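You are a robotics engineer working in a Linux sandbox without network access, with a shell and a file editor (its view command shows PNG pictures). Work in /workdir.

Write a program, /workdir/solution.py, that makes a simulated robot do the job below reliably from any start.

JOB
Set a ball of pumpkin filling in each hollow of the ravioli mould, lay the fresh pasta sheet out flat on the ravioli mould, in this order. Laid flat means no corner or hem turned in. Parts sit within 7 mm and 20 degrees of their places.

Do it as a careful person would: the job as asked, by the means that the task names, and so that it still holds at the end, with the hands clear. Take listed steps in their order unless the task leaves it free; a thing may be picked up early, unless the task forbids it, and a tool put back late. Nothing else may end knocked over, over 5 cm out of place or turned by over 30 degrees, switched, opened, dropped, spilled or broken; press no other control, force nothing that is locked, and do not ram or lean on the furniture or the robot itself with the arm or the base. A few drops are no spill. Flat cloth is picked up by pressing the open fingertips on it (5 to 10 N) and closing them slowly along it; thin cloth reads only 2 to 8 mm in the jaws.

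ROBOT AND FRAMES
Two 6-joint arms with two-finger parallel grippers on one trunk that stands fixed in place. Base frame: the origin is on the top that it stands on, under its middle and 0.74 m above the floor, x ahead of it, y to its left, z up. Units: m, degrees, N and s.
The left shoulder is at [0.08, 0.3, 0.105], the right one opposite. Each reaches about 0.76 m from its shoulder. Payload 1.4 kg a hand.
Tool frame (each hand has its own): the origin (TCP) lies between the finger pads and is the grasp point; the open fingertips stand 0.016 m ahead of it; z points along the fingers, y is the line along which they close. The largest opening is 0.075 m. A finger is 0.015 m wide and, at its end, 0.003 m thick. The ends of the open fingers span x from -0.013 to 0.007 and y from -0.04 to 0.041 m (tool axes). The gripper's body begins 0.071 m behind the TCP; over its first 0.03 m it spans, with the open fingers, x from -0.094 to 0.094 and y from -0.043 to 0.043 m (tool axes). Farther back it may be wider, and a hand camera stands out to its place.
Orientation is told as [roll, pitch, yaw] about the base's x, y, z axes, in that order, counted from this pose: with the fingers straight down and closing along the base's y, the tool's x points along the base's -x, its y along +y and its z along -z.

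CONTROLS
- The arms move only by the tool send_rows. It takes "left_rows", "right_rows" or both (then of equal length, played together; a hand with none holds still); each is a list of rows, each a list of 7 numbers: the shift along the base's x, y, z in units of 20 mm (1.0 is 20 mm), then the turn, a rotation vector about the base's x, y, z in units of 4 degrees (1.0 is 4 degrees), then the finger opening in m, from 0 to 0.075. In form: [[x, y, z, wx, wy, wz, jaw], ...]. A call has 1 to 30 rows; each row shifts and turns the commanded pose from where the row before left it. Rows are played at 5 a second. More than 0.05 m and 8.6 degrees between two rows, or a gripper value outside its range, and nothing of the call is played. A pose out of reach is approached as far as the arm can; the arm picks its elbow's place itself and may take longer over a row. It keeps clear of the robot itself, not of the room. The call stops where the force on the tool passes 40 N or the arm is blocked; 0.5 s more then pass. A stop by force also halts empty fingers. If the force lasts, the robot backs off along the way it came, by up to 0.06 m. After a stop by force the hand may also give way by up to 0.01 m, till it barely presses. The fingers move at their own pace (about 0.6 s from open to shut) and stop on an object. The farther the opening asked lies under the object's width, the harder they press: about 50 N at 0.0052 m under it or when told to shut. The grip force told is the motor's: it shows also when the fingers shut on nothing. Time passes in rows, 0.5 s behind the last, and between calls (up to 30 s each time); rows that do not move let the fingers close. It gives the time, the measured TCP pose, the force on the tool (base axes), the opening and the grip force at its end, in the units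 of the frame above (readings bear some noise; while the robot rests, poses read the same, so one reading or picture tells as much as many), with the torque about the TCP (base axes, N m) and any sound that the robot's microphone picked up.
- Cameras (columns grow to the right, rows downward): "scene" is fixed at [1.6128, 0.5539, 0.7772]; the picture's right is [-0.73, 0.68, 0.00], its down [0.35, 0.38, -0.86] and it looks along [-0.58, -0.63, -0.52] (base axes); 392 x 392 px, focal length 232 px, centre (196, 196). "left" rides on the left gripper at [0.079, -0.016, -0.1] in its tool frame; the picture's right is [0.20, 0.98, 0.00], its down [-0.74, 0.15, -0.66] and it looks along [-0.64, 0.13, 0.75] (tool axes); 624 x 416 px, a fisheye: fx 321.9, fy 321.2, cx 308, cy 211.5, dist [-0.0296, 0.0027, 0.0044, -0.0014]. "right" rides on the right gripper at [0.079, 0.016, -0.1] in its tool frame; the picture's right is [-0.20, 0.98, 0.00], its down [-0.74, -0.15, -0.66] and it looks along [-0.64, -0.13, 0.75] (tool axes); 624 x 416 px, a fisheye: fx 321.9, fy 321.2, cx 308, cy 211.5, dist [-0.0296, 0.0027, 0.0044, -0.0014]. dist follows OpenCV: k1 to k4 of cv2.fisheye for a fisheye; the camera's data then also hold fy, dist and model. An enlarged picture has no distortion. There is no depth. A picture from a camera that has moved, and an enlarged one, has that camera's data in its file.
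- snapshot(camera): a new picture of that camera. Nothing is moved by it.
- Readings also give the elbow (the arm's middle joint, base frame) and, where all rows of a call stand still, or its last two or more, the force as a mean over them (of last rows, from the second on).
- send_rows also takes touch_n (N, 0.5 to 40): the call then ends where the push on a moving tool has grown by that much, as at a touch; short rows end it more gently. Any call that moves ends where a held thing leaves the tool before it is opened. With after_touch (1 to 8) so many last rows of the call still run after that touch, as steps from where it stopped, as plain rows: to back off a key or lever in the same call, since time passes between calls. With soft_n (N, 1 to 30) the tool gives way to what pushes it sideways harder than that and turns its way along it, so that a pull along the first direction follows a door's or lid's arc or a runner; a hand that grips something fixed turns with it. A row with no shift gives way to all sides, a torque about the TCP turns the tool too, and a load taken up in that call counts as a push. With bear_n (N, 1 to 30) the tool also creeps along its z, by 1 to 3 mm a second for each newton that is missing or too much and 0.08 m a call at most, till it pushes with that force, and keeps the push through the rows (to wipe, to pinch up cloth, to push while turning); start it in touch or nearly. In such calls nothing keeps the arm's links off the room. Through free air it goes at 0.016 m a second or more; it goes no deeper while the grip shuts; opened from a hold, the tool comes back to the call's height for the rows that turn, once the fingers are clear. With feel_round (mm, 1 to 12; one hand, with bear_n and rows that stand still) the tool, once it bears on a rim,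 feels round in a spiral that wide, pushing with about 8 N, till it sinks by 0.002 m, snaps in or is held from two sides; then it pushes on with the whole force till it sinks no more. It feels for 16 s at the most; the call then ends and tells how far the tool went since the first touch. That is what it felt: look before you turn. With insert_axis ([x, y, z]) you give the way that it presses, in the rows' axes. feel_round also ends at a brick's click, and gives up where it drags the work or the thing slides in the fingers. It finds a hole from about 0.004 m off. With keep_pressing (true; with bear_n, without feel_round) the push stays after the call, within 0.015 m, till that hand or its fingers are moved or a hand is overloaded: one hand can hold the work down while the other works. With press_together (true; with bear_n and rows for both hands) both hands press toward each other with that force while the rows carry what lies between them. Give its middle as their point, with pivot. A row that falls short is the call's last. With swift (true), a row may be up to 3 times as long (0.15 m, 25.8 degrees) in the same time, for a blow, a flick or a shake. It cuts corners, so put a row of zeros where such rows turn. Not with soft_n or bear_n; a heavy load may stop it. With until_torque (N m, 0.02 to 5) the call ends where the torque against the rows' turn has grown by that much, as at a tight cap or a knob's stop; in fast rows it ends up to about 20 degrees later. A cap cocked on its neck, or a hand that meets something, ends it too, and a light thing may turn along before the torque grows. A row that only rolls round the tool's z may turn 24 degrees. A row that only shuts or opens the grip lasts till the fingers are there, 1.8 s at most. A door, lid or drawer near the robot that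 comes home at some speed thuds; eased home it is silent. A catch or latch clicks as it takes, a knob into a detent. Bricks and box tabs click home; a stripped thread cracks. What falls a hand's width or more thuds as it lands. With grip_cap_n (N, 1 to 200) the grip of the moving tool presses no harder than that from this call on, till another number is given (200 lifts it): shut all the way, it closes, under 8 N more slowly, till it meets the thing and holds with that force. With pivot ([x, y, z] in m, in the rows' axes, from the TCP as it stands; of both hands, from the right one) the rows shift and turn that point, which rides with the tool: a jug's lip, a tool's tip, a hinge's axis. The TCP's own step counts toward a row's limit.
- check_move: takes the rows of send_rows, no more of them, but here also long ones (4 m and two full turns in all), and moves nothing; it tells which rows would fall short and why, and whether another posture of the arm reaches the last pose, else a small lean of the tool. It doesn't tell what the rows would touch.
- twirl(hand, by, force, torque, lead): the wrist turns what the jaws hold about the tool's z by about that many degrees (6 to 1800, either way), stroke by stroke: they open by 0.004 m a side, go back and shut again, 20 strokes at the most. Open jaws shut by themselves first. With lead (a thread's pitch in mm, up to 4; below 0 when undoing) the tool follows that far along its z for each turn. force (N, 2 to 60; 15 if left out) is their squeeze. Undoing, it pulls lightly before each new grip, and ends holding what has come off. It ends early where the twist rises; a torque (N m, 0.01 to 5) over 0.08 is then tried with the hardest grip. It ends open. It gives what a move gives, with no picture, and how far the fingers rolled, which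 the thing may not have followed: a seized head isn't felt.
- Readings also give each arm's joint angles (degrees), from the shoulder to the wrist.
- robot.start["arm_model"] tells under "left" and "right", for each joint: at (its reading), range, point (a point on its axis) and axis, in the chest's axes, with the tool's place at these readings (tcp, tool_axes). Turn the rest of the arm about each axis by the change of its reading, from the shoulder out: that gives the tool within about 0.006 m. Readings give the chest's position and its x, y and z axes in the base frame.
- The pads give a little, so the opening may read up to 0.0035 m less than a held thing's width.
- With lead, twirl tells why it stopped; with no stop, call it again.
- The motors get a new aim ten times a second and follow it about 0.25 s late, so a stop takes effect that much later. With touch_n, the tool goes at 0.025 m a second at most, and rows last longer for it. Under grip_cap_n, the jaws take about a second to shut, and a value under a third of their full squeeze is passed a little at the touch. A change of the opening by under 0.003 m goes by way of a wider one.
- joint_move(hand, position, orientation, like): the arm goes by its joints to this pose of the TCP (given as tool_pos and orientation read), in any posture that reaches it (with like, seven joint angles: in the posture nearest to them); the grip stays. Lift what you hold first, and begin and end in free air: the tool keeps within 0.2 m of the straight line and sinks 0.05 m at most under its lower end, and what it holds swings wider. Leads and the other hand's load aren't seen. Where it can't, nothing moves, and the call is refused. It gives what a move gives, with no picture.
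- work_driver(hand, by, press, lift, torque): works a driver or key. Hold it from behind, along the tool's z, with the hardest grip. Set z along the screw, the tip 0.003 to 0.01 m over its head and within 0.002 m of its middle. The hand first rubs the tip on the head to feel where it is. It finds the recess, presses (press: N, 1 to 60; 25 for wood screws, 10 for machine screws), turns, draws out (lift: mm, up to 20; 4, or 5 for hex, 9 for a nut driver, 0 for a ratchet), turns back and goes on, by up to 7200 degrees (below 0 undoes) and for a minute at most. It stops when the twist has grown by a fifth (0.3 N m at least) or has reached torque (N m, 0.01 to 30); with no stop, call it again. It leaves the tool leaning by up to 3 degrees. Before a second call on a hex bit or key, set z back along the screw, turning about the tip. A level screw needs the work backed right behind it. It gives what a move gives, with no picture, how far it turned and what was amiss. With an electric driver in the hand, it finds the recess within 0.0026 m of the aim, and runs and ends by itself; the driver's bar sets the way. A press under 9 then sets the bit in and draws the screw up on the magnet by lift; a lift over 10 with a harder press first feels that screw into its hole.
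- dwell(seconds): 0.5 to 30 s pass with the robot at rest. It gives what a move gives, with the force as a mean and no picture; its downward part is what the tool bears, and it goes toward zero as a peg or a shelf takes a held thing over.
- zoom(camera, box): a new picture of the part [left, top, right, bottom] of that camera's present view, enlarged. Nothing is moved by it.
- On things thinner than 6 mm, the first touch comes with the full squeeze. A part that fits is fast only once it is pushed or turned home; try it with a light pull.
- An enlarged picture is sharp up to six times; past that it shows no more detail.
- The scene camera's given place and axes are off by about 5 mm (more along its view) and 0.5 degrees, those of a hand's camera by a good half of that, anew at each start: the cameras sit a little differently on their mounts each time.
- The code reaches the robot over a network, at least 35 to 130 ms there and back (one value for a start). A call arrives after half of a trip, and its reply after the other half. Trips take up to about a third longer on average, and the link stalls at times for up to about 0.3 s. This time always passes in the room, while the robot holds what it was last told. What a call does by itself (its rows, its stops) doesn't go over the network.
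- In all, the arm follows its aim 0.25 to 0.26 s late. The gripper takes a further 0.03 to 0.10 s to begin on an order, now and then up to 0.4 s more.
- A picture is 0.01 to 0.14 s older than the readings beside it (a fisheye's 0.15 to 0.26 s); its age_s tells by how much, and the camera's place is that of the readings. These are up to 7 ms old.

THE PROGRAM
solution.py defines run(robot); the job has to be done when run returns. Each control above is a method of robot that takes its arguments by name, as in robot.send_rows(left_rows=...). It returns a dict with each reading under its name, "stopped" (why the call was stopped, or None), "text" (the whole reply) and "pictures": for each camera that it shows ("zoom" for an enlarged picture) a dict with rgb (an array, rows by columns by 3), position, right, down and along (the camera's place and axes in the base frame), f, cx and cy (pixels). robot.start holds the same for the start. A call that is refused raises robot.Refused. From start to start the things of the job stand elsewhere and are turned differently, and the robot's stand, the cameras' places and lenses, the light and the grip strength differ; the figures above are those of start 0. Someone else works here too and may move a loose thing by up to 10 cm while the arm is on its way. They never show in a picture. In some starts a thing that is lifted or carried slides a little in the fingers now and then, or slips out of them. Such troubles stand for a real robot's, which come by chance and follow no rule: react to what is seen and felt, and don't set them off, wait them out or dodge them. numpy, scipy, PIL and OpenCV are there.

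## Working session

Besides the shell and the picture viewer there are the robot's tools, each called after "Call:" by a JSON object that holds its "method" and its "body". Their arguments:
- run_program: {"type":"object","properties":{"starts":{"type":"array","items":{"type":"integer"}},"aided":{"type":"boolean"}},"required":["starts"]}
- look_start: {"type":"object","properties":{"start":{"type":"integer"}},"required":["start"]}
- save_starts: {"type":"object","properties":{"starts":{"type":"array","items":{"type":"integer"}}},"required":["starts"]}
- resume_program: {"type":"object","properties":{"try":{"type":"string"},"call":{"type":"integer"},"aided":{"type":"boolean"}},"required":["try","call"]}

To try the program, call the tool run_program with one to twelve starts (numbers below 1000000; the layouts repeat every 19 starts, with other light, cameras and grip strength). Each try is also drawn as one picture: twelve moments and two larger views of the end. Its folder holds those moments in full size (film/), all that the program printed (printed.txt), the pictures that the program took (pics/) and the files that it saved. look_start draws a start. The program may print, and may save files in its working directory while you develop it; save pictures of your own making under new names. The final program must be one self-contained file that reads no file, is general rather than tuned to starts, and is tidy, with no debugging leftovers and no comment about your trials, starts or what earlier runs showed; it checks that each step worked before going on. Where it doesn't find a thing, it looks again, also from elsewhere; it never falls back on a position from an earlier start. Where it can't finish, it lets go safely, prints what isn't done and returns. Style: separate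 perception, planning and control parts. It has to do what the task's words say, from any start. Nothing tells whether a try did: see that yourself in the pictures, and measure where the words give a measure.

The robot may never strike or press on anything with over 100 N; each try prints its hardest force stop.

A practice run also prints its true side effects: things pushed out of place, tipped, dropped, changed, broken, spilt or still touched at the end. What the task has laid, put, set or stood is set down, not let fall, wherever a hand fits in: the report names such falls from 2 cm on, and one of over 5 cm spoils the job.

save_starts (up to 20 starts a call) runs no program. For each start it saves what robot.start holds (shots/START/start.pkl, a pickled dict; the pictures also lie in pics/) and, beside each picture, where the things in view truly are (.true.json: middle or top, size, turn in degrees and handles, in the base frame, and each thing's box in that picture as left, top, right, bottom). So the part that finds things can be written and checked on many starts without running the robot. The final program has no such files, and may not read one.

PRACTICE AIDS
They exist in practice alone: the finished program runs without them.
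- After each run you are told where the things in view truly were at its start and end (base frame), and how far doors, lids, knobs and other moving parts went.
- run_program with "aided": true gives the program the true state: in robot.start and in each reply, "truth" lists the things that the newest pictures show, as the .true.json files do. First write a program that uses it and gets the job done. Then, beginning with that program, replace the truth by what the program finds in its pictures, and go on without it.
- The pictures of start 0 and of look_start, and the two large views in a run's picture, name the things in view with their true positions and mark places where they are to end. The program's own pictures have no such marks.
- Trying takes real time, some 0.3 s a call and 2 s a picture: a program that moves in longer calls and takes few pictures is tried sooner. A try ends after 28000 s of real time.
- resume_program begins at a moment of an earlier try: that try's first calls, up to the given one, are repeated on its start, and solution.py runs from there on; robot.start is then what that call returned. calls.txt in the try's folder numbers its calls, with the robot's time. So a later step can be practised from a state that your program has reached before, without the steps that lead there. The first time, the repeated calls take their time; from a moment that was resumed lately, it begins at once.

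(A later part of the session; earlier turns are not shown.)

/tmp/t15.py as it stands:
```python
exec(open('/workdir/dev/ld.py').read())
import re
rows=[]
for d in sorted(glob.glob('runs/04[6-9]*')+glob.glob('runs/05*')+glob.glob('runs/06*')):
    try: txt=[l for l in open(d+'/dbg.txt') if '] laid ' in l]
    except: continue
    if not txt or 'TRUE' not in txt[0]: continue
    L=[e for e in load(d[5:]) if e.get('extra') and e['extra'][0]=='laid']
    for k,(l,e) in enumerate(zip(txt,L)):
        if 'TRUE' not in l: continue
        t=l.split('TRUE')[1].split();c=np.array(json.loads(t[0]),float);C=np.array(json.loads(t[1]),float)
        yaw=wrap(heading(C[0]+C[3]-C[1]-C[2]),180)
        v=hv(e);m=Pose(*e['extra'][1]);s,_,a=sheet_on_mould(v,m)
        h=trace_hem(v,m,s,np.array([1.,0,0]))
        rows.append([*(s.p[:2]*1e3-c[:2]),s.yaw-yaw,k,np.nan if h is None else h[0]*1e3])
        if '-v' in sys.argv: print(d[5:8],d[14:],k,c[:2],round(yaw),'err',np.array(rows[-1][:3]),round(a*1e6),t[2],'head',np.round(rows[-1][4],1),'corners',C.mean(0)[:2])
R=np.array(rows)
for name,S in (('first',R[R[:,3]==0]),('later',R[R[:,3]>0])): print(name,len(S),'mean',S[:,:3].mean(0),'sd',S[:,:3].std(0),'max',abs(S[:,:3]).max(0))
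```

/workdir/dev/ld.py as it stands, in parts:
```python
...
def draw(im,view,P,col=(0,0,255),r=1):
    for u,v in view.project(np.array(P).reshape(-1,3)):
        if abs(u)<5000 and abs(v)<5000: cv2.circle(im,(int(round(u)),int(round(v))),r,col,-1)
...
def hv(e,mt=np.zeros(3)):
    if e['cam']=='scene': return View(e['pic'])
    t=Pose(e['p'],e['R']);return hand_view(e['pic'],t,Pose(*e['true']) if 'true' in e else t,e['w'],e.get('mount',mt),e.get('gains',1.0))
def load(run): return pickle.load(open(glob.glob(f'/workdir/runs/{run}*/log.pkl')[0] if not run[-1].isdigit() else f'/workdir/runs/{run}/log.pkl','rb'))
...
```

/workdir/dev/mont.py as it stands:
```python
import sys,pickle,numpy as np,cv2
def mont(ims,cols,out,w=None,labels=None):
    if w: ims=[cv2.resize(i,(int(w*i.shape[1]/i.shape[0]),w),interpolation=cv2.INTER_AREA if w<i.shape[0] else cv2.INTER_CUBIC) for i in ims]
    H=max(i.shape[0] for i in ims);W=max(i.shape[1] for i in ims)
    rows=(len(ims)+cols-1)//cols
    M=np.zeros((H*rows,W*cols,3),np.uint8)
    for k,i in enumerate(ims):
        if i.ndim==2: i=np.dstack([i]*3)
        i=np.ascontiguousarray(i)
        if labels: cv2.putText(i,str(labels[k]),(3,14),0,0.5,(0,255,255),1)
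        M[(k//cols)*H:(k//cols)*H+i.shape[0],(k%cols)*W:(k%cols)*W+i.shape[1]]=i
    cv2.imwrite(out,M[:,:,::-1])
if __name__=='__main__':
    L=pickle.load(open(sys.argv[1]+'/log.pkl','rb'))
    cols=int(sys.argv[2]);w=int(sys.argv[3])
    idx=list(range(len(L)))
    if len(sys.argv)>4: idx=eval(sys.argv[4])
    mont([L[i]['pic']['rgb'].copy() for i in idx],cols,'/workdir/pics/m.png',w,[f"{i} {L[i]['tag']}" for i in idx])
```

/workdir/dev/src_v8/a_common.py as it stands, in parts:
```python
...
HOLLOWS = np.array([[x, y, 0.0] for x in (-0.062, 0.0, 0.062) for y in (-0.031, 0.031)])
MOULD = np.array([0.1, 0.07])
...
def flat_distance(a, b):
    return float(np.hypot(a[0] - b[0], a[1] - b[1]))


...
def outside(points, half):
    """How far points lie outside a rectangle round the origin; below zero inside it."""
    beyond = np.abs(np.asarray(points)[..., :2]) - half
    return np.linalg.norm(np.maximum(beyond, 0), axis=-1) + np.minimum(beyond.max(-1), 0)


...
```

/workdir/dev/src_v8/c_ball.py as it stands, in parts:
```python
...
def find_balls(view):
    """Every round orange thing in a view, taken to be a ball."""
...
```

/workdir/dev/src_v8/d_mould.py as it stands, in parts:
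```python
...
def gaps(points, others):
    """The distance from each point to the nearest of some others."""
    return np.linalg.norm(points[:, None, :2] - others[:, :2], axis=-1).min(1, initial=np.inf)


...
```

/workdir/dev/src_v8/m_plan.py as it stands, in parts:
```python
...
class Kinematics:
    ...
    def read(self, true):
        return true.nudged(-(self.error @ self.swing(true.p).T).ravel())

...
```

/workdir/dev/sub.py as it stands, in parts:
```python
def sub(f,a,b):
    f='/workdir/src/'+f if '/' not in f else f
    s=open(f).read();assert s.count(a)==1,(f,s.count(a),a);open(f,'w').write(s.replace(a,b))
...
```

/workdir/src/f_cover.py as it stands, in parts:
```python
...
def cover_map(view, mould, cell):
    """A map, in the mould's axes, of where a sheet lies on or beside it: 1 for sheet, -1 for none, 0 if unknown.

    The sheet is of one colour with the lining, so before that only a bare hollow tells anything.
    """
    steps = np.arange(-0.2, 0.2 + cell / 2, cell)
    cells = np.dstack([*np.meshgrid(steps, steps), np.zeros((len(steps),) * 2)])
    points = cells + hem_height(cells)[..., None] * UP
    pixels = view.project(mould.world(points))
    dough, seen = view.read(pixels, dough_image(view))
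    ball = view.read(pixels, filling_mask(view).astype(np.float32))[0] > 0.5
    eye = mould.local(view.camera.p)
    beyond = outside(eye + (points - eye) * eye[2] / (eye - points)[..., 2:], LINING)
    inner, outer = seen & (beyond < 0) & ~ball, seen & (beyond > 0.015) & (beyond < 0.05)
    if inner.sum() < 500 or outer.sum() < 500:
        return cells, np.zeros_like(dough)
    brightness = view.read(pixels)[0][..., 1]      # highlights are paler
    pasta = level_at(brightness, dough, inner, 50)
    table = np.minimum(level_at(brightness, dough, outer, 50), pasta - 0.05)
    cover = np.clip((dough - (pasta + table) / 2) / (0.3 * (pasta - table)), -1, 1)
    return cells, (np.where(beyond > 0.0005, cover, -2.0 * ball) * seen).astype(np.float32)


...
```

View /workdir/pics/m.png

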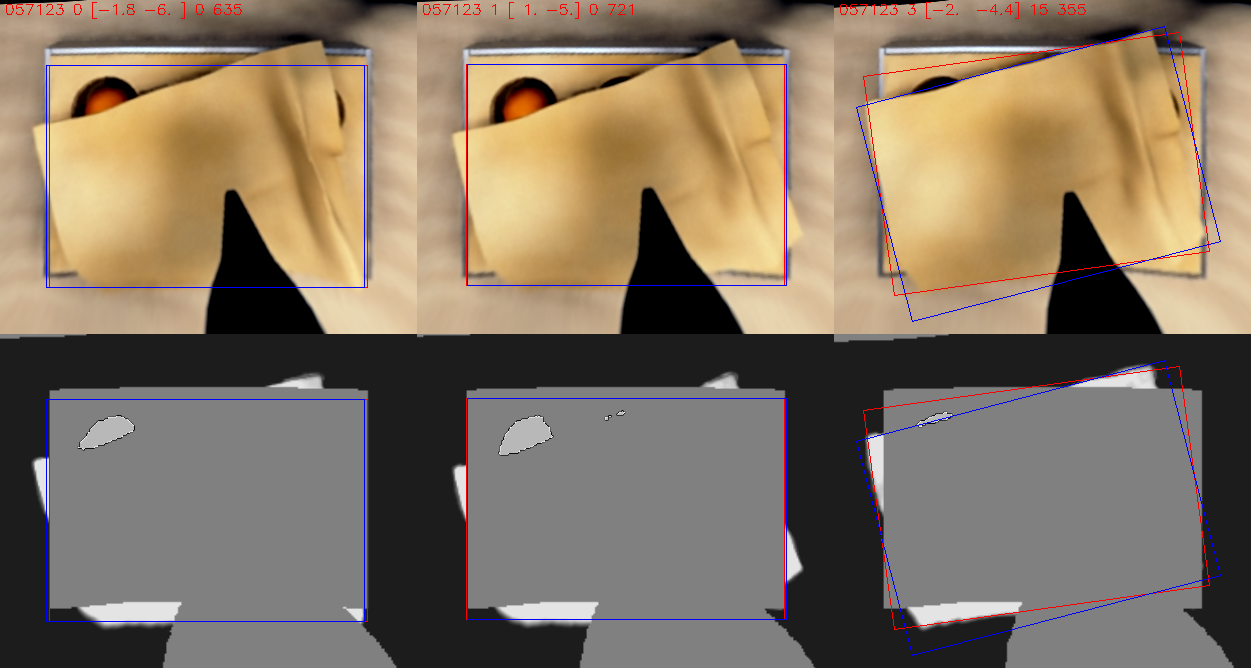

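```bash
cd /workdir && python3 - <<'EOF'
exec(open('dev/sub.py').read())
f='src/f_cover.py'
sub(f,"""    return cells, (np.where(beyond > 0.0005, cover, -2.0 * ball)""","""    cover = np.maximum(cover, np.interp(outside(cells, MOULD), [0.002, 0.01], [-1.0, -0.15]))      # it may hang out of sight
    return cells, (np.where(beyond > 0.0005, cover, -2.0 * ball)""")
s=open('/tmp/t15.py').read()
s=s.replace("if '-v' in sys.argv:","if '-v' in sys.argv or (abs(np.array(rows[-1][:3]))>[3.5,3.5,4.5]).any() or a>500e-6:").replace(",'head',np.round(rows[-1][4],1),'corners',C.mean(0)[:2])",")")
open('/tmp/t15.py','w').write(s)
EOF
python3 /tmp/t15.py
```

```text
049 44 0 [ 2. -8.] 4 err [ 4.3 -0.5  0.9] 169 0.93
051 44 0 [1. 3.] 4 err [ 3.8  0.7 -2. ] 551 0.94
052 44 1 [-6.  1.] 4 err [3.8 1.  0.5] 0 0.99
052 44 2 [-5.  0.] 3 err [3.7 0.9 1.3] 0 1.0
053 58 0 [ 0. -5.] 3 err [ 1.7 -3.6  0.8] 14 0.97
053 75 0 [ 9. 10.] -2 err [ 1.5 39.   1.8] 285 0.93
056 101 0 [ 4. -5.] 12 err [4.3 2.6 2. ] 547 0.95
056 103 0 [ 7. -9.] 16 err [2.1 1.4 2. ] 582 0.94
056 112 1 [ 9. -8.] 18 err [2.9 1.1 4.7] 366 0.96
056 96 6 [-3.  3.] 6 err [ 0.6 -1.  -4.5] 6 0.97
057 121 0 [3. 4.] -2 err [-0.7 -1.1 -1.4] 532 0.94
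057 123 0 [  0. -10.] 17 err [  3.8 -18.8 -11.8] 433 0.95
057 123 2 [  1. -10.] 17 err [ 1.3 -3.9  0.8] 401 0.98
first 40 mean [-0.1  0.6  0.2] sd [2.2 6.9 2.2] max [ 4.3 39.  11.8]
later 124 mean [ 0.  -0.   0.2] sd [1.4 1.3 1.4] max [3.8 3.9 4.7]
```

```bash
cd /workdir && python3 - <<'EOF'
exec(open('dev/sub.py').read())
f='src/f_cover.py'
sub(f,"""    cover = np.maximum(cover, np.interp(outside(cells, MOULD), [0.002, 0.01], [-1.0, -0.15]))      # it may hang out of sight
""","""    brink = np.round((np.clip(cells[..., :2], -MOULD - 0.002, MOULD + 0.002) - steps[0]) / cell).astype(int)
    cover[(cover[brink[..., 1], brink[..., 0]] > 0) & (cover < 0)] *= 0.1      # over the edge it may hang out of sight
""")
EOF
python3 /tmp/t15.py
```

```text
049 44 0 [ 2. -8.] 4 err [ 4.3 -0.5  0.9] 201 0.93
051 44 0 [1. 3.] 4 err [ 3.8  0.7 -2. ] 551 0.94
052 44 1 [-6.  1.] 4 err [3.8 1.  0.5] 0 0.99
052 44 2 [-5.  0.] 3 err [3.7 0.9 1.3] 0 1.0
053 58 0 [ 0. -5.] 3 err [ 1.7 -3.6  0.8] 14 0.97
053 75 0 [ 9. 10.] -2 err [ 1.5 39.8  0.8] 654 0.93
056 101 0 [ 4. -5.] 12 err [4.3 2.5 1.6] 607 0.95
056 103 0 [ 7. -9.] 16 err [2.2 1.5 2.4] 715 0.94
056 96 6 [-3.  3.] 6 err [ 0.6 -1.  -4.5] 6 0.97
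057 121 0 [3. 4.] -2 err [-0.7 -1.1 -1.4] 532 0.94
057 123 0 [  0. -10.] 17 err [ 0.7 -3.5  2.2] 539 0.95
057 123 2 [  1. -10.] 17 err [ 1.  -4.1  1.7] 352 0.98
first 40 mean [-0.2  0.9  0.6] sd [2.1 6.4 1.1] max [ 4.3 39.8  2.4]
later 124 mean [-0.   0.   0.2] sd [1.3 1.3 1.3] max [3.8 4.1 4.5]
```

```bash
cd /workdir && python3 /tmp/t13.py 053_start75:0 051_start44:0 052_start44:1
```

```text
(no output)
```

View /workdir/pics/m.png

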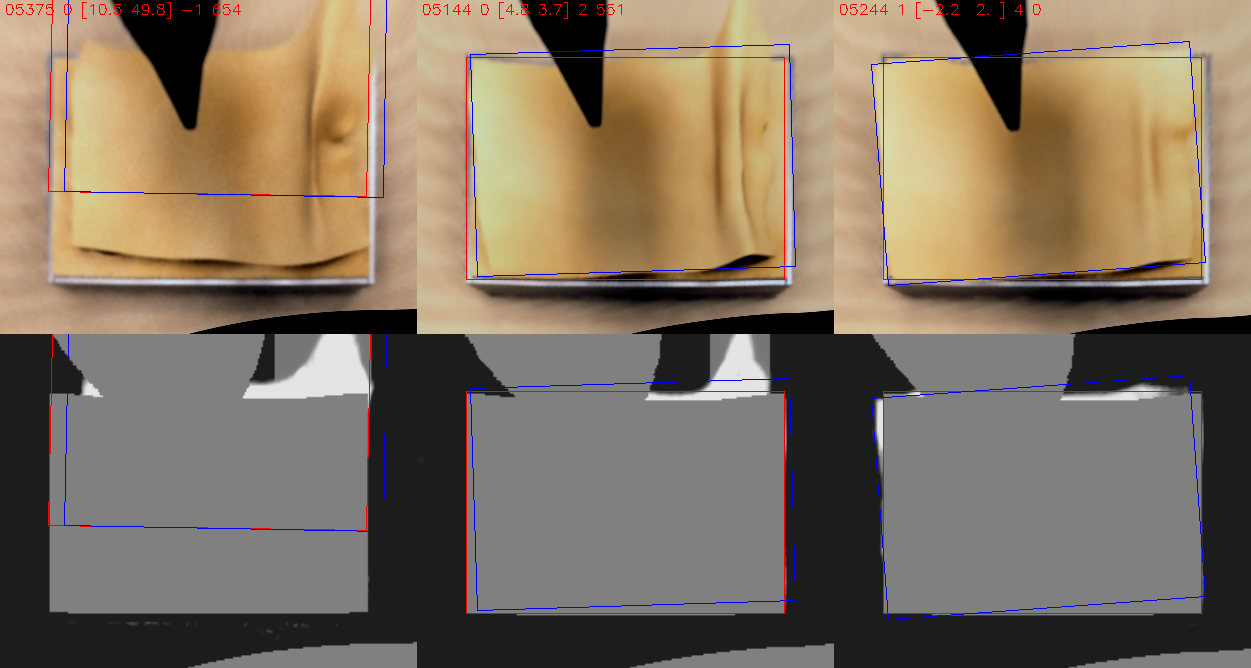

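```bash
cd /workdir && python3 - <<'EOF'
exec(open('dev/sub.py').read())
f='src/f_cover.py'
sub(f,"""    return cells, (np.where(beyond > 0.0005, cover, -2.0 * ball) * seen).astype(np.float32)""","""    seats = gaps(cells.reshape(-1, 3), HOLLOWS).reshape(ball.shape) < 0.011
    cover = np.where(beyond > 0.0005, np.minimum(cover, beyond < 0.03), np.where(ball, -2.0, seats))
    return cells, (cover * seen).astype(np.float32)""")
sub(f,"so before that only a bare hollow tells anything.","so before that only the balls tell anything, bare or hidden.")
EOF
python3 /tmp/t15.py; sed -n '/^def cover_map/,/^def place_cover/p' src/f_cover.py
```

```text
049 44 0 [ 2. -8.] 4 err [ 4.3 -0.5  0.9] 201 0.93
051 44 0 [1. 3.] 4 err [ 3.8  0.7 -2. ] 551 0.94
052 44 1 [-6.  1.] 4 err [3.8 1.  0.5] 0 0.99
052 44 2 [-5.  0.] 3 err [3.7 0.9 1.3] 0 1.0
053 58 0 [ 0. -5.] 3 err [ 1.7 -3.6  0.8] 14 0.97
053 75 0 [ 9. 10.] -2 err [ 1.   0.7 -1.8] 830 0.93
056 101 0 [ 4. -5.] 12 err [4.3 2.5 1.6] 607 0.95
056 103 0 [ 7. -9.] 16 err [2.2 1.5 2.2] 695 0.94
056 96 6 [-3.  3.] 6 err [ 0.6 -1.  -4.5] 6 0.97
057 121 0 [3. 4.] -2 err [-0.7 -1.1 -1.4] 532 0.94
057 123 0 [  0. -10.] 17 err [ 0.7 -3.5  2.2] 539 0.95
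057 123 2 [  1. -10.] 17 err [ 1.  -4.1  1.7] 352 0.98
first 40 mean [-0.2 -0.   0.5] sd [2.1 1.3 1.2] max [4.3 3.6 2.4]
later 124 mean [ 0.  -0.   0.2] sd [1.3 1.3 1.3] max [3.8 4.1 4.5]
def cover_map(view, mould, cell):
    """A map, in the mould's axes, of where a sheet lies on or beside it: 1 for sheet, -1 for none, 0 if unknown.

    The sheet is of one colour with the lining, so before that only the balls tell anything, bare or hidden.
    """
    steps = np.arange(-0.2, 0.2 + cell / 2, cell)
    cells = np.dstack([*np.meshgrid(steps, steps), np.zeros((len(steps),) * 2)])
    points = cells + hem_height(cells)[..., None] * UP
    pixels = view.project(mould.world(points))
    dough, seen = view.read(pixels, dough_image(view))
    ball = view.read(pixels, filling_mask(view).astype(np.float32))[0] > 0.5
    eye = mould.local(view.camera.p)
    beyond = outside(eye + (points - eye) * eye[2] / (eye - points)[..., 2:], LINING)
    inner, outer = seen & (beyond < 0) & ~ball, seen & (beyond > 0.015) & (beyond < 0.05)
    if inner.sum() < 500 or outer.sum() < 500:
        return cells, np.zeros_like(dough)
    brightness = view.read(pixels)[0][..., 1]      # highlights are paler
    pasta = level_at(brightness, dough, inner, 50)
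    table = np.minimum(level_at(brightness, dough, outer, 50), pasta - 0.05)
    cover = np.clip((dough - (pasta + table) / 2) / (0.3 * (pasta - table)), -1, 1)
    brink = np.round((np.clip(cells[..., :2], -MOULD - 0.002, MOULD + 0.002) - steps[0]) / cell).astype(int)
    cover[(cover[brink[..., 1], brink[..., 0]] > 0) & (cover < 0)] *= 0.1      # over the edge it may hang out of sight
    seats = gaps(cells.reshape(-1, 3), HOLLOWS).reshape(ball.shape) < 0.011
    cover = np.where(beyond > 0.0005, np.minimum(cover, beyond < 0.03), np.where(ball, -2.0, seats))
    return cells, (cover * seen).astype(np.float32)


def place_cover(cells, cover):
```

```bash
cd /workdir && grep -l "lost ball" runs/*/dbg.txt | tr '\n' ' '; echo; grep -H "draw interrupted" runs/*/dbg.txt | cut -c1-150 | tail -8; grep -H "left the tool" runs/0[45]*/dbg.txt | grep -v "\] ! " | cut -c1-160 | tail; sed -n '1,14p' runs/057_start121/dbg.txt | cut -c1-150; cat > /tmp/t20.py <<'EOF'
exec(open('/workdir/dev/ld.py').read())
L=load('057_start121');ims=[]
for e in L:
    c=int(e['tag'].split()[0][1:])
    if c>447: break
    v=hv(e)
    for b in find_balls(v):
        if flat_distance(b.p,[0.4134,0.0136])<0.01:
            im=np.clip(v.rgb,0,255).astype(np.uint8).copy();draw(im,v,b.p,(0,0,255),2);ims.append(im);print(e['tag'],b.p*1e3,b.whole)
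cv2.imwrite('pics/m.png',np.hstack(ims[:2])[...,::-1])
EOF
python3 /tmp/t20.py
```

```text
runs/029_start2/dbg.txt 
runs/055_start100/dbg.txt:[229 249s] draw interrupted the mould is not in sight 0.0025
runs/055_start100/dbg.txt:[236 260s] draw interrupted the mould is not in sight 0.0025
runs/055_start100/dbg.txt:[243 272s] draw interrupted the mould is not in sight 0.0025
runs/055_start100/dbg.txt:[250 284s] draw interrupted the mould is not in sight 0.0025
runs/055_start105/dbg.txt:[212 256s] draw interrupted the mould is not in sight 0.0022
[7 9s] gains [ 98.1 100.  103.3]
[10 11s] gains [ 98.1 100.  103.6]
[10 11s] survey right [387.6  89.6  26. ] 33.9
[272 90s] gains [100.4 100.  101.8]
[272 90s] survey left [389.5  74.8  26. ] 25.9
[304 90s] no stance [  98.2 -248.5   18. ]
[360 146s] put 3 err [-0.2 -0.2  0.6]
[439 224s] put 2 err [-0.9  0.  -0.8]
[446 228s] take failed left [413.4  13.6  -0.1] pitch -12 50.4
[705 260s] no stance [  49.5 -187.6   18. ]
[795 312s] no stance [ 167.5 -264.3  -19.1]
[821 346s] survey left [389.6  74.4  26.2] 25.7
[821 346s] inspect [1 1 1 1 0 1] [1 1 1 1 0 1] 1,0,z21,t0 1,-0,z21,t0 0,-1,z21,t0 -0,-1,z21,t0 -1,-1,z21,t0 1,-0,z21,t0
[825 352s] sheet [600.6 283.1] -142.2 footing 18 TRUE [597,287,27] -133.5 h
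c390 175s [413.4  13.6  -0.1] 0.4375
c392 177s [423.1  15.2   1.2] 0.5833333333333334
```

View /workdir/pics/m.png

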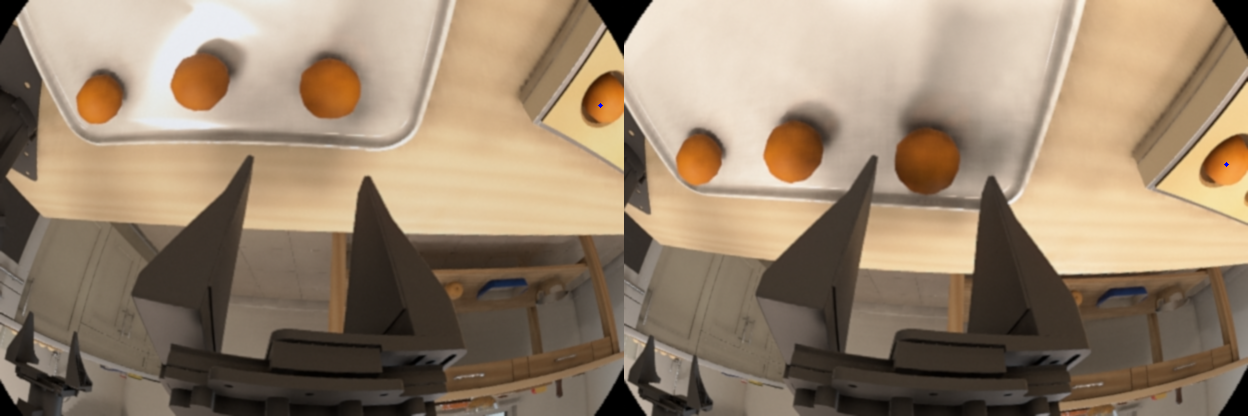

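```bash
cd /workdir && cat dev/build.sh && ls -la src dev && wc -l src/*.py && cat dev/tid.sh dev/sum.sh && cat dev/tail.py
```

```text
#!/bin/bash
cd /workdir; cat src/*.py $1 dev/tail.py > solution.py; python3 -c "import ast;ast.parse(open('solution.py').read())"; date
dev:
total 240
drwxr-xr-x 10 agent agent 4096 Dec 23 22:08 .
drwxr-xr-x  8 agent agent 4096 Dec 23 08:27 ..
-rw-r--r--  1 agent agent  604 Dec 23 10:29 balls.py
-rwxr-xr-x  1 agent agent  136 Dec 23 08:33 build.sh
-rw-r--r--  1 agent agent 1347 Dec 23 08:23 cam.py
-rw-r--r--  1 agent agent  304 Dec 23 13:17 crop.py
-rw-r--r--  1 agent agent  940 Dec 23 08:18 e1.py
-rw-r--r--  1 agent agent 1565 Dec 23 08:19 e2.py
-rw-r--r--  1 agent agent 1845 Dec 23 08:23 e3.py
-rw-r--r--  1 agent agent 1207 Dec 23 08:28 e4.py
-rw-r--r--  1 agent agent  716 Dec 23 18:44 ends.py
-rw-r--r--  1 agent agent  715 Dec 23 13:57 held.py
-rw-r--r--  1 agent agent 1947 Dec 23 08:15 kin.py
-rw-r--r--  1 agent agent  832 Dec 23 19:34 laid.py
-rw-r--r--  1 agent agent  403 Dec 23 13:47 last.py
-rw-r--r--  1 agent agent 1248 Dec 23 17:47 ld.py
-rw-r--r--  1 agent agent 6395 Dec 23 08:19 lib0.py
-rw-r--r--  1 agent agent 2321 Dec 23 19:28 mkxl.py
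-rw-r--r--  1 agent agent 1015 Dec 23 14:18 mkxn.py
-rw-r--r--  1 agent agent  970 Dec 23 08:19 mont.py
-rw-r--r--  1 agent agent  622 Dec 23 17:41 pics.py
-rw-r--r--  1 agent agent  369 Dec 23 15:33 seq.py
drwxr-xr-x  2 agent agent 4096 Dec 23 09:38 src_v1
drwxr-xr-x  2 agent agent 4096 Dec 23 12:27 src_v2
drwxr-xr-x  2 agent agent 4096 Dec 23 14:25 src_v3
drwxr-xr-x  2 agent agent 4096 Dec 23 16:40 src_v4
drwxr-xr-x  2 agent agent 4096 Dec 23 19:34 src_v5
drwxr-xr-x  2 agent agent 4096 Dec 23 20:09 src_v6
drwxr-xr-x  2 agent agent 4096 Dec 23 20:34 src_v7
drwxr-xr-x  2 agent agent 4096 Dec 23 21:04 src_v8
-rw-r--r--  1 agent agent  997 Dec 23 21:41 stress.py
-rw-r--r--  1 agent agent  328 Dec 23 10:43 sub.py
-rwxr-xr-x  1 agent agent  370 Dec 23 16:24 sum.sh
-rw-r--r--  1 agent agent  916 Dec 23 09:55 t1.py
-rw-r--r--  1 agent agent  684 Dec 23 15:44 t10.py
-rw-r--r--  1 agent agent 1528 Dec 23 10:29 t2.py
-rw-r--r--  1 agent agent  537 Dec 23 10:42 t3.py
-rw-r--r--  1 agent agent  846 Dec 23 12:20 t4.py
-rw-r--r--  1 agent agent 1122 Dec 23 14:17 t5.py
-rw-r--r--  1 agent agent 1630 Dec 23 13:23 t6.py
-rw-r--r--  1 agent agent 1211 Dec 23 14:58 t7.py
-rw-r--r--  1 agent agent 1326 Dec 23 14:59 t8.py
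-rw-r--r--  1 agent agent 1203 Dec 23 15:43 t9.py
-rw-r--r--  1 agent agent 5208 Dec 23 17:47 tail.py
-rwxr-xr-x  1 agent agent  563 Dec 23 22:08 tid.sh
-rw-r--r--  1 agent agent  519 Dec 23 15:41 touch.py
-rw-r--r--  1 agent agent 3182 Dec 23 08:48 x1.py
-rw-r--r--  1 agent agent 3371 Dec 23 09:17 x2.py
-rw-r--r--  1 agent agent 1339 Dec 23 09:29 x3.py
-rw-r--r--  1 agent agent  428 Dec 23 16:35 xf.py
-rw-r--r--  1 agent agent 8369 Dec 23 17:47 xl.py
-rw-r--r--  1 agent agent  772 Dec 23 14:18 xn.py
-rw-r--r--  1 agent agent  357 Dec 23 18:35 xp.py
-rw-r--r--  1 agent agent  579 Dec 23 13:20 xp2.py
-rw-r--r--  1 agent agent   52 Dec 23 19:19 xq.py
-rw-r--r--  1 agent agent  273 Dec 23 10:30 xs.py

src:
total 132
drwxr-xr-x 2 agent agent  4096 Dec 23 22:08 .
drwxr-xr-x 8 agent agent  4096 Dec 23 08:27 ..
-rw-r--r-- 1 agent agent  4664 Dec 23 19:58 a_common.py
-rw-r--r-- 1 agent agent  9869 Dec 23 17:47 b_view.py
-rw-r--r-- 1 agent agent  3677 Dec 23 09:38 c_ball.py
-rw-r--r-- 1 agent agent  6538 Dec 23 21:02 d_mould.py
-rw-r--r-- 1 agent agent  9882 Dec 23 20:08 e_sheet.py
-rw-r--r-- 1 agent agent  5727 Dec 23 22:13 f_cover.py
-rw-r--r-- 1 agent agent  8380 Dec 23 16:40 m_plan.py
-rw-r--r-- 1 agent agent 11010 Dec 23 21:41 n_plan_sheet.py
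-rw-r--r-- 1 agent agent  8074 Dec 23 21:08 p_arm.py
-rw-r--r-- 1 agent agent  6113 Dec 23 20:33 q_search.py
-rw-r--r-- 1 agent agent 10702 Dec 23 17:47 r_fill.py
-rw-r--r-- 1 agent agent 14769 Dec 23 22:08 s_cover.py
-rw-r--r-- 1 agent agent   219 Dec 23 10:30 z_run.py
  138 src/a_common.py
  203 src/b_view.py
   84 src/c_ball.py
  114 src/d_mould.py
  190 src/e_sheet.py
  102 src/f_cover.py
  168 src/m_plan.py
  206 src/n_plan_sheet.py
  177 src/p_arm.py
  126 src/q_search.py
  214 src/r_fill.py
  296 src/s_cover.py
   10 src/z_run.py
 2028 total
#!/bin/bash
for d in runs/$1_start${2:-*}; do echo "== $d $(cat $d/printed.txt | head -2)"; grep -E "STRESS| hold |pinched|at entry|followed|laid| nudge |interrupted|failed|lost|no stance|jammed|not seen|! " $d/dbg.txt | grep -v "stops so far" | sed -E 's/ (-?[0-9]+,-?[0-9]+,z2[0-2],t[0-9]+ ?){1,6}$//; s/\[\[.*\]\]//; s/ top [0-9.]+//; s/(nudge \[[^]]*\] \[[^]]*\] -?[0-9]+ [0-9]+).*/\1/; s/ +/ /g; s/^\[([0-9]+) [0-9]+s\]/\1/; s/ 0\. ?\]/]/g' | cut -c1-130 | awk '/ nudge \[/{printf " >%s", substr($0,index($0,"nudge")+5); next}{printf "\n%s",$0}'; echo; done
#!/bin/bash
for d in runs/$1_start*; do echo "== $d $(cat $d/printed.txt | head -2)"; grep -v -E "stops so far|rocks .0, -15|mould at entry|entry TRUE| put | survey | hem |nudged|inspect \[0 0 0 0 0 0\]|inspect \[1 1 1 1 1 1\]| lane | end " $d/dbg.txt | sed -E 's/ (-?[0-9]+,-?[0-9]+,z2[01],t[0-9] ?){6}$//; s/the commanded pose.*//; s/ +/ /g' | cut -c1-${2:-170}; done

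# ---- development only
import pickle as _pk, traceback as _tb
np.set_printoptions(precision=1,suppress=True,linewidth=200)
_T=[0,0]
def debug(*a):
    with open('dbg.txt','a') as f: print(f'[{_T[0]} {_T[1]:.0f}s]',*a,file=f)
class _Proxy:
    def __init__(s,robot):
        s.r=robot;s.Refused=robot.Refused;s.start=dict(robot.start);s.log=[];s.last=s.start;s.truth=None
        if 'arm_model' not in s.start: s.start['arm_model']=_ARM
        if 'left_tool_pos' not in s.start:
            s.start.update(robot.dwell(seconds=0.5));s.last=s.start
        if 'scene' not in s.start.get('pictures',{}): s.start['pictures']=robot.snapshot(camera='scene')['pictures']
        for c in('left','right'):
            if c not in s.start['pictures']: s.start['pictures'].update(robot.snapshot(camera=c)['pictures'])
    def __getattr__(s,name):
        def call(**kw):
            r=getattr(s.r,name)(**kw);_T[0]+=1
            if 'time_s' in r:
                s.last=r;_T[1]=r['time_s']
                extra=[l for l in r['text'].split('\n') if not l.startswith(('left_','right_','time_s','chest','left joints','right joints','stops so far'))]
                if extra: debug('!',[e[:150] for e in extra],r['left_tool_pos'],r['left_joint angles'])
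            for k,p in r.get('pictures',{}).items():
                side=kw['camera'] if kw['camera']!='scene' else 'left'
                s.truth=r.get('truth')
                s.log.append(dict(tag=f"c{_T[0]} {_T[1]:.0f}s",cam=kw['camera'],pic=p,p=np.array(s.last[side+'_tool_pos']),R=attitude(*s.last[side+'_orientation']),w=s.last[side+'_gripper_width'],truth=r.get('truth')))
            return r
        return call
_run=globals().get('experiment') or run
def run(robot):
    p=_Proxy(robot)
    try: _run(p)
    except Exception as e:
        print('CRASH',repr(e),[(f.name,f.lineno) for f in _tb.extract_tb(e.__traceback__)][-5:]);raise SystemExit(1)
    finally:
        _pk.dump(p.log,open('log.pkl','wb'))
_ARM={'left': {'at': [0.23, 24.85, 0.0, 72.66, 82.2, 89.78, 0.48], 'range': [[-148.0, 173.0], [-88.0, 118.0], [0.0, 0.0], [2.0, 175.0], [-88.0, 88.0], [2.0, 178.0], [-118.0, 118.0]], 'point': [[0.06, 0.3, -0.0409], [0.08, 0.2999, 0.0], [0.08, 0.2999, 0.0], [0.1909, 0.2994, 0.2396], [0.4417, 0.2984, 0.2671], [0.4815, 0.2983, 0.1933], [0.4422, 0.2983, 0.1578]], 'axis': [[0.0, 0.0, -1.0], [0.004, 1.0, 0.0], [0.0, 0.0, 0.0], [0.004, 1.0, 0.0], [0.004, 1.0, 0.0], [1.0, -0.004, 0.0051], [-0.005, 0.0038, 1.0]], 'slides': [False, False, False, False, False, False, False], 'tcp': [0.3989, 0.2976, 0.0265], 'tool_axes': [[-1.0, -0.0043, -0.005], [-0.0043, 1.0, -0.0038], [0.005, -0.0038, -1.0]]}, 'right': {'at': [0.26, 24.9, 0.0, 72.73, 81.94, 89.71, 0.53], 'range': [[-148.0, 173.0], [-88.0, 118.0], [0.0, 0.0], [2.0, 175.0], [-88.0, 88.0], [2.0, 178.0], [-118.0, 118.0]], 'point': [[0.06, -0.3, -0.0409], [0.08, -0.2999, 0.0], [0.08, -0.2999, 0.0], [0.1911, -0.2994, 0.2395], [0.4419, -0.2982, 0.2664], [0.482, -0.2981, 0.1927], [0.4427, -0.2981, 0.1571]], 'axis': [[0.0, 0.0, 1.0],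 [-0.0046, 1.0, 0.0], [0.0, 0.0, 0.0], [-0.0046, 1.0, 0.0], [-0.0046, 1.0, 0.0], [-1.0, -0.0046, -0.0074], [0.0074, 0.0051, -1.0]], 'slides': [False, False, False, False, False, False, False], 'tcp': [0.3997, -0.2972, 0.0258], 'tool_axes': [[-1.0, 0.0047, -0.0074], [0.0047, 1.0, 0.0051], [0.0074, 0.0051, -1.0]]}}
def true_sheet(place,rel=False):
    robot=place.robot
    if robot.start.get('truth') is None: return ''
    T=robot.truth or []
    if rel: place.scene_view(place.mould.p,0.2);T=robot.truth or []
    for t in T:
        if t['name']=='ravioli mould' and 'centre' in t: _M[:]=[Pose(at_height(t['centre'],MOULD_TOP),about_z(t['yaw']))]
    fmt=lambda a: str((np.array(a)*1000).round().astype(int).tolist()).replace(' ','')
    out=''
    for x in T:
        if x['name']=='fresh pasta sheet':
            C=np.array(x['own_corners'])
            if rel:
                m=_M[0].facing(place.mould.yaw);out+=f"TRUE {fmt(m.local(np.array(x['centre'])))} {fmt(m.local(C))} {x['lies_open']} top {x['top_z']}"
            else: out+=f"TRUE {fmt(x['centre'])} {heading(C[0]+C[3]-C[1]-C[2]):.1f} hem {fmt((C[0]+C[3])/2)}"
        if x['name']=='pasta board' and not rel: out+=f" board {fmt(x['centre'][:2])} {x['yaw']}"
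    return out
_M=[]
def true_balls(place):
    T=place.robot.truth or [];ms=[t for t in T if t['name']=='ravioli mould' and 'centre' in t]
    if not ms: return ''
    m=Pose(at_height(ms[0]['centre'],MOULD_TOP),about_z(ms[0]['yaw']));o=[]
    for b in T:
        if b['name']!='pumpkin filling ball': continue
        d=m.local(np.array(b['centre']))-HOLLOWS;d=d[np.linalg.norm(d[:,:2],axis=1).argmin()]*1000
        if np.hypot(*d[:2])<25: o.append(f"{d[0]:.0f},{d[1]:.0f},z{d[2]+26:.0f},t{b.get('tilt')}")
    return ' '.join(o)
def keep(place,arm,*extra):
    e=[e for e in place.robot.log if e['cam']==arm.side][-1]
    e['extra']=[(x.p,x.R) if isinstance(x,Pose) else x for x in extra]
_look=Arm.last_view
def _last_view(self):
    e=[e for e in self.robot.log if e['cam']==self.side][-1]
    e['true']=(self.tool.p,self.tool.R);e['mount']=self.mount;e['gains']=self.gains.copy()
    return _look(self)
Arm.last_view=_last_view
```

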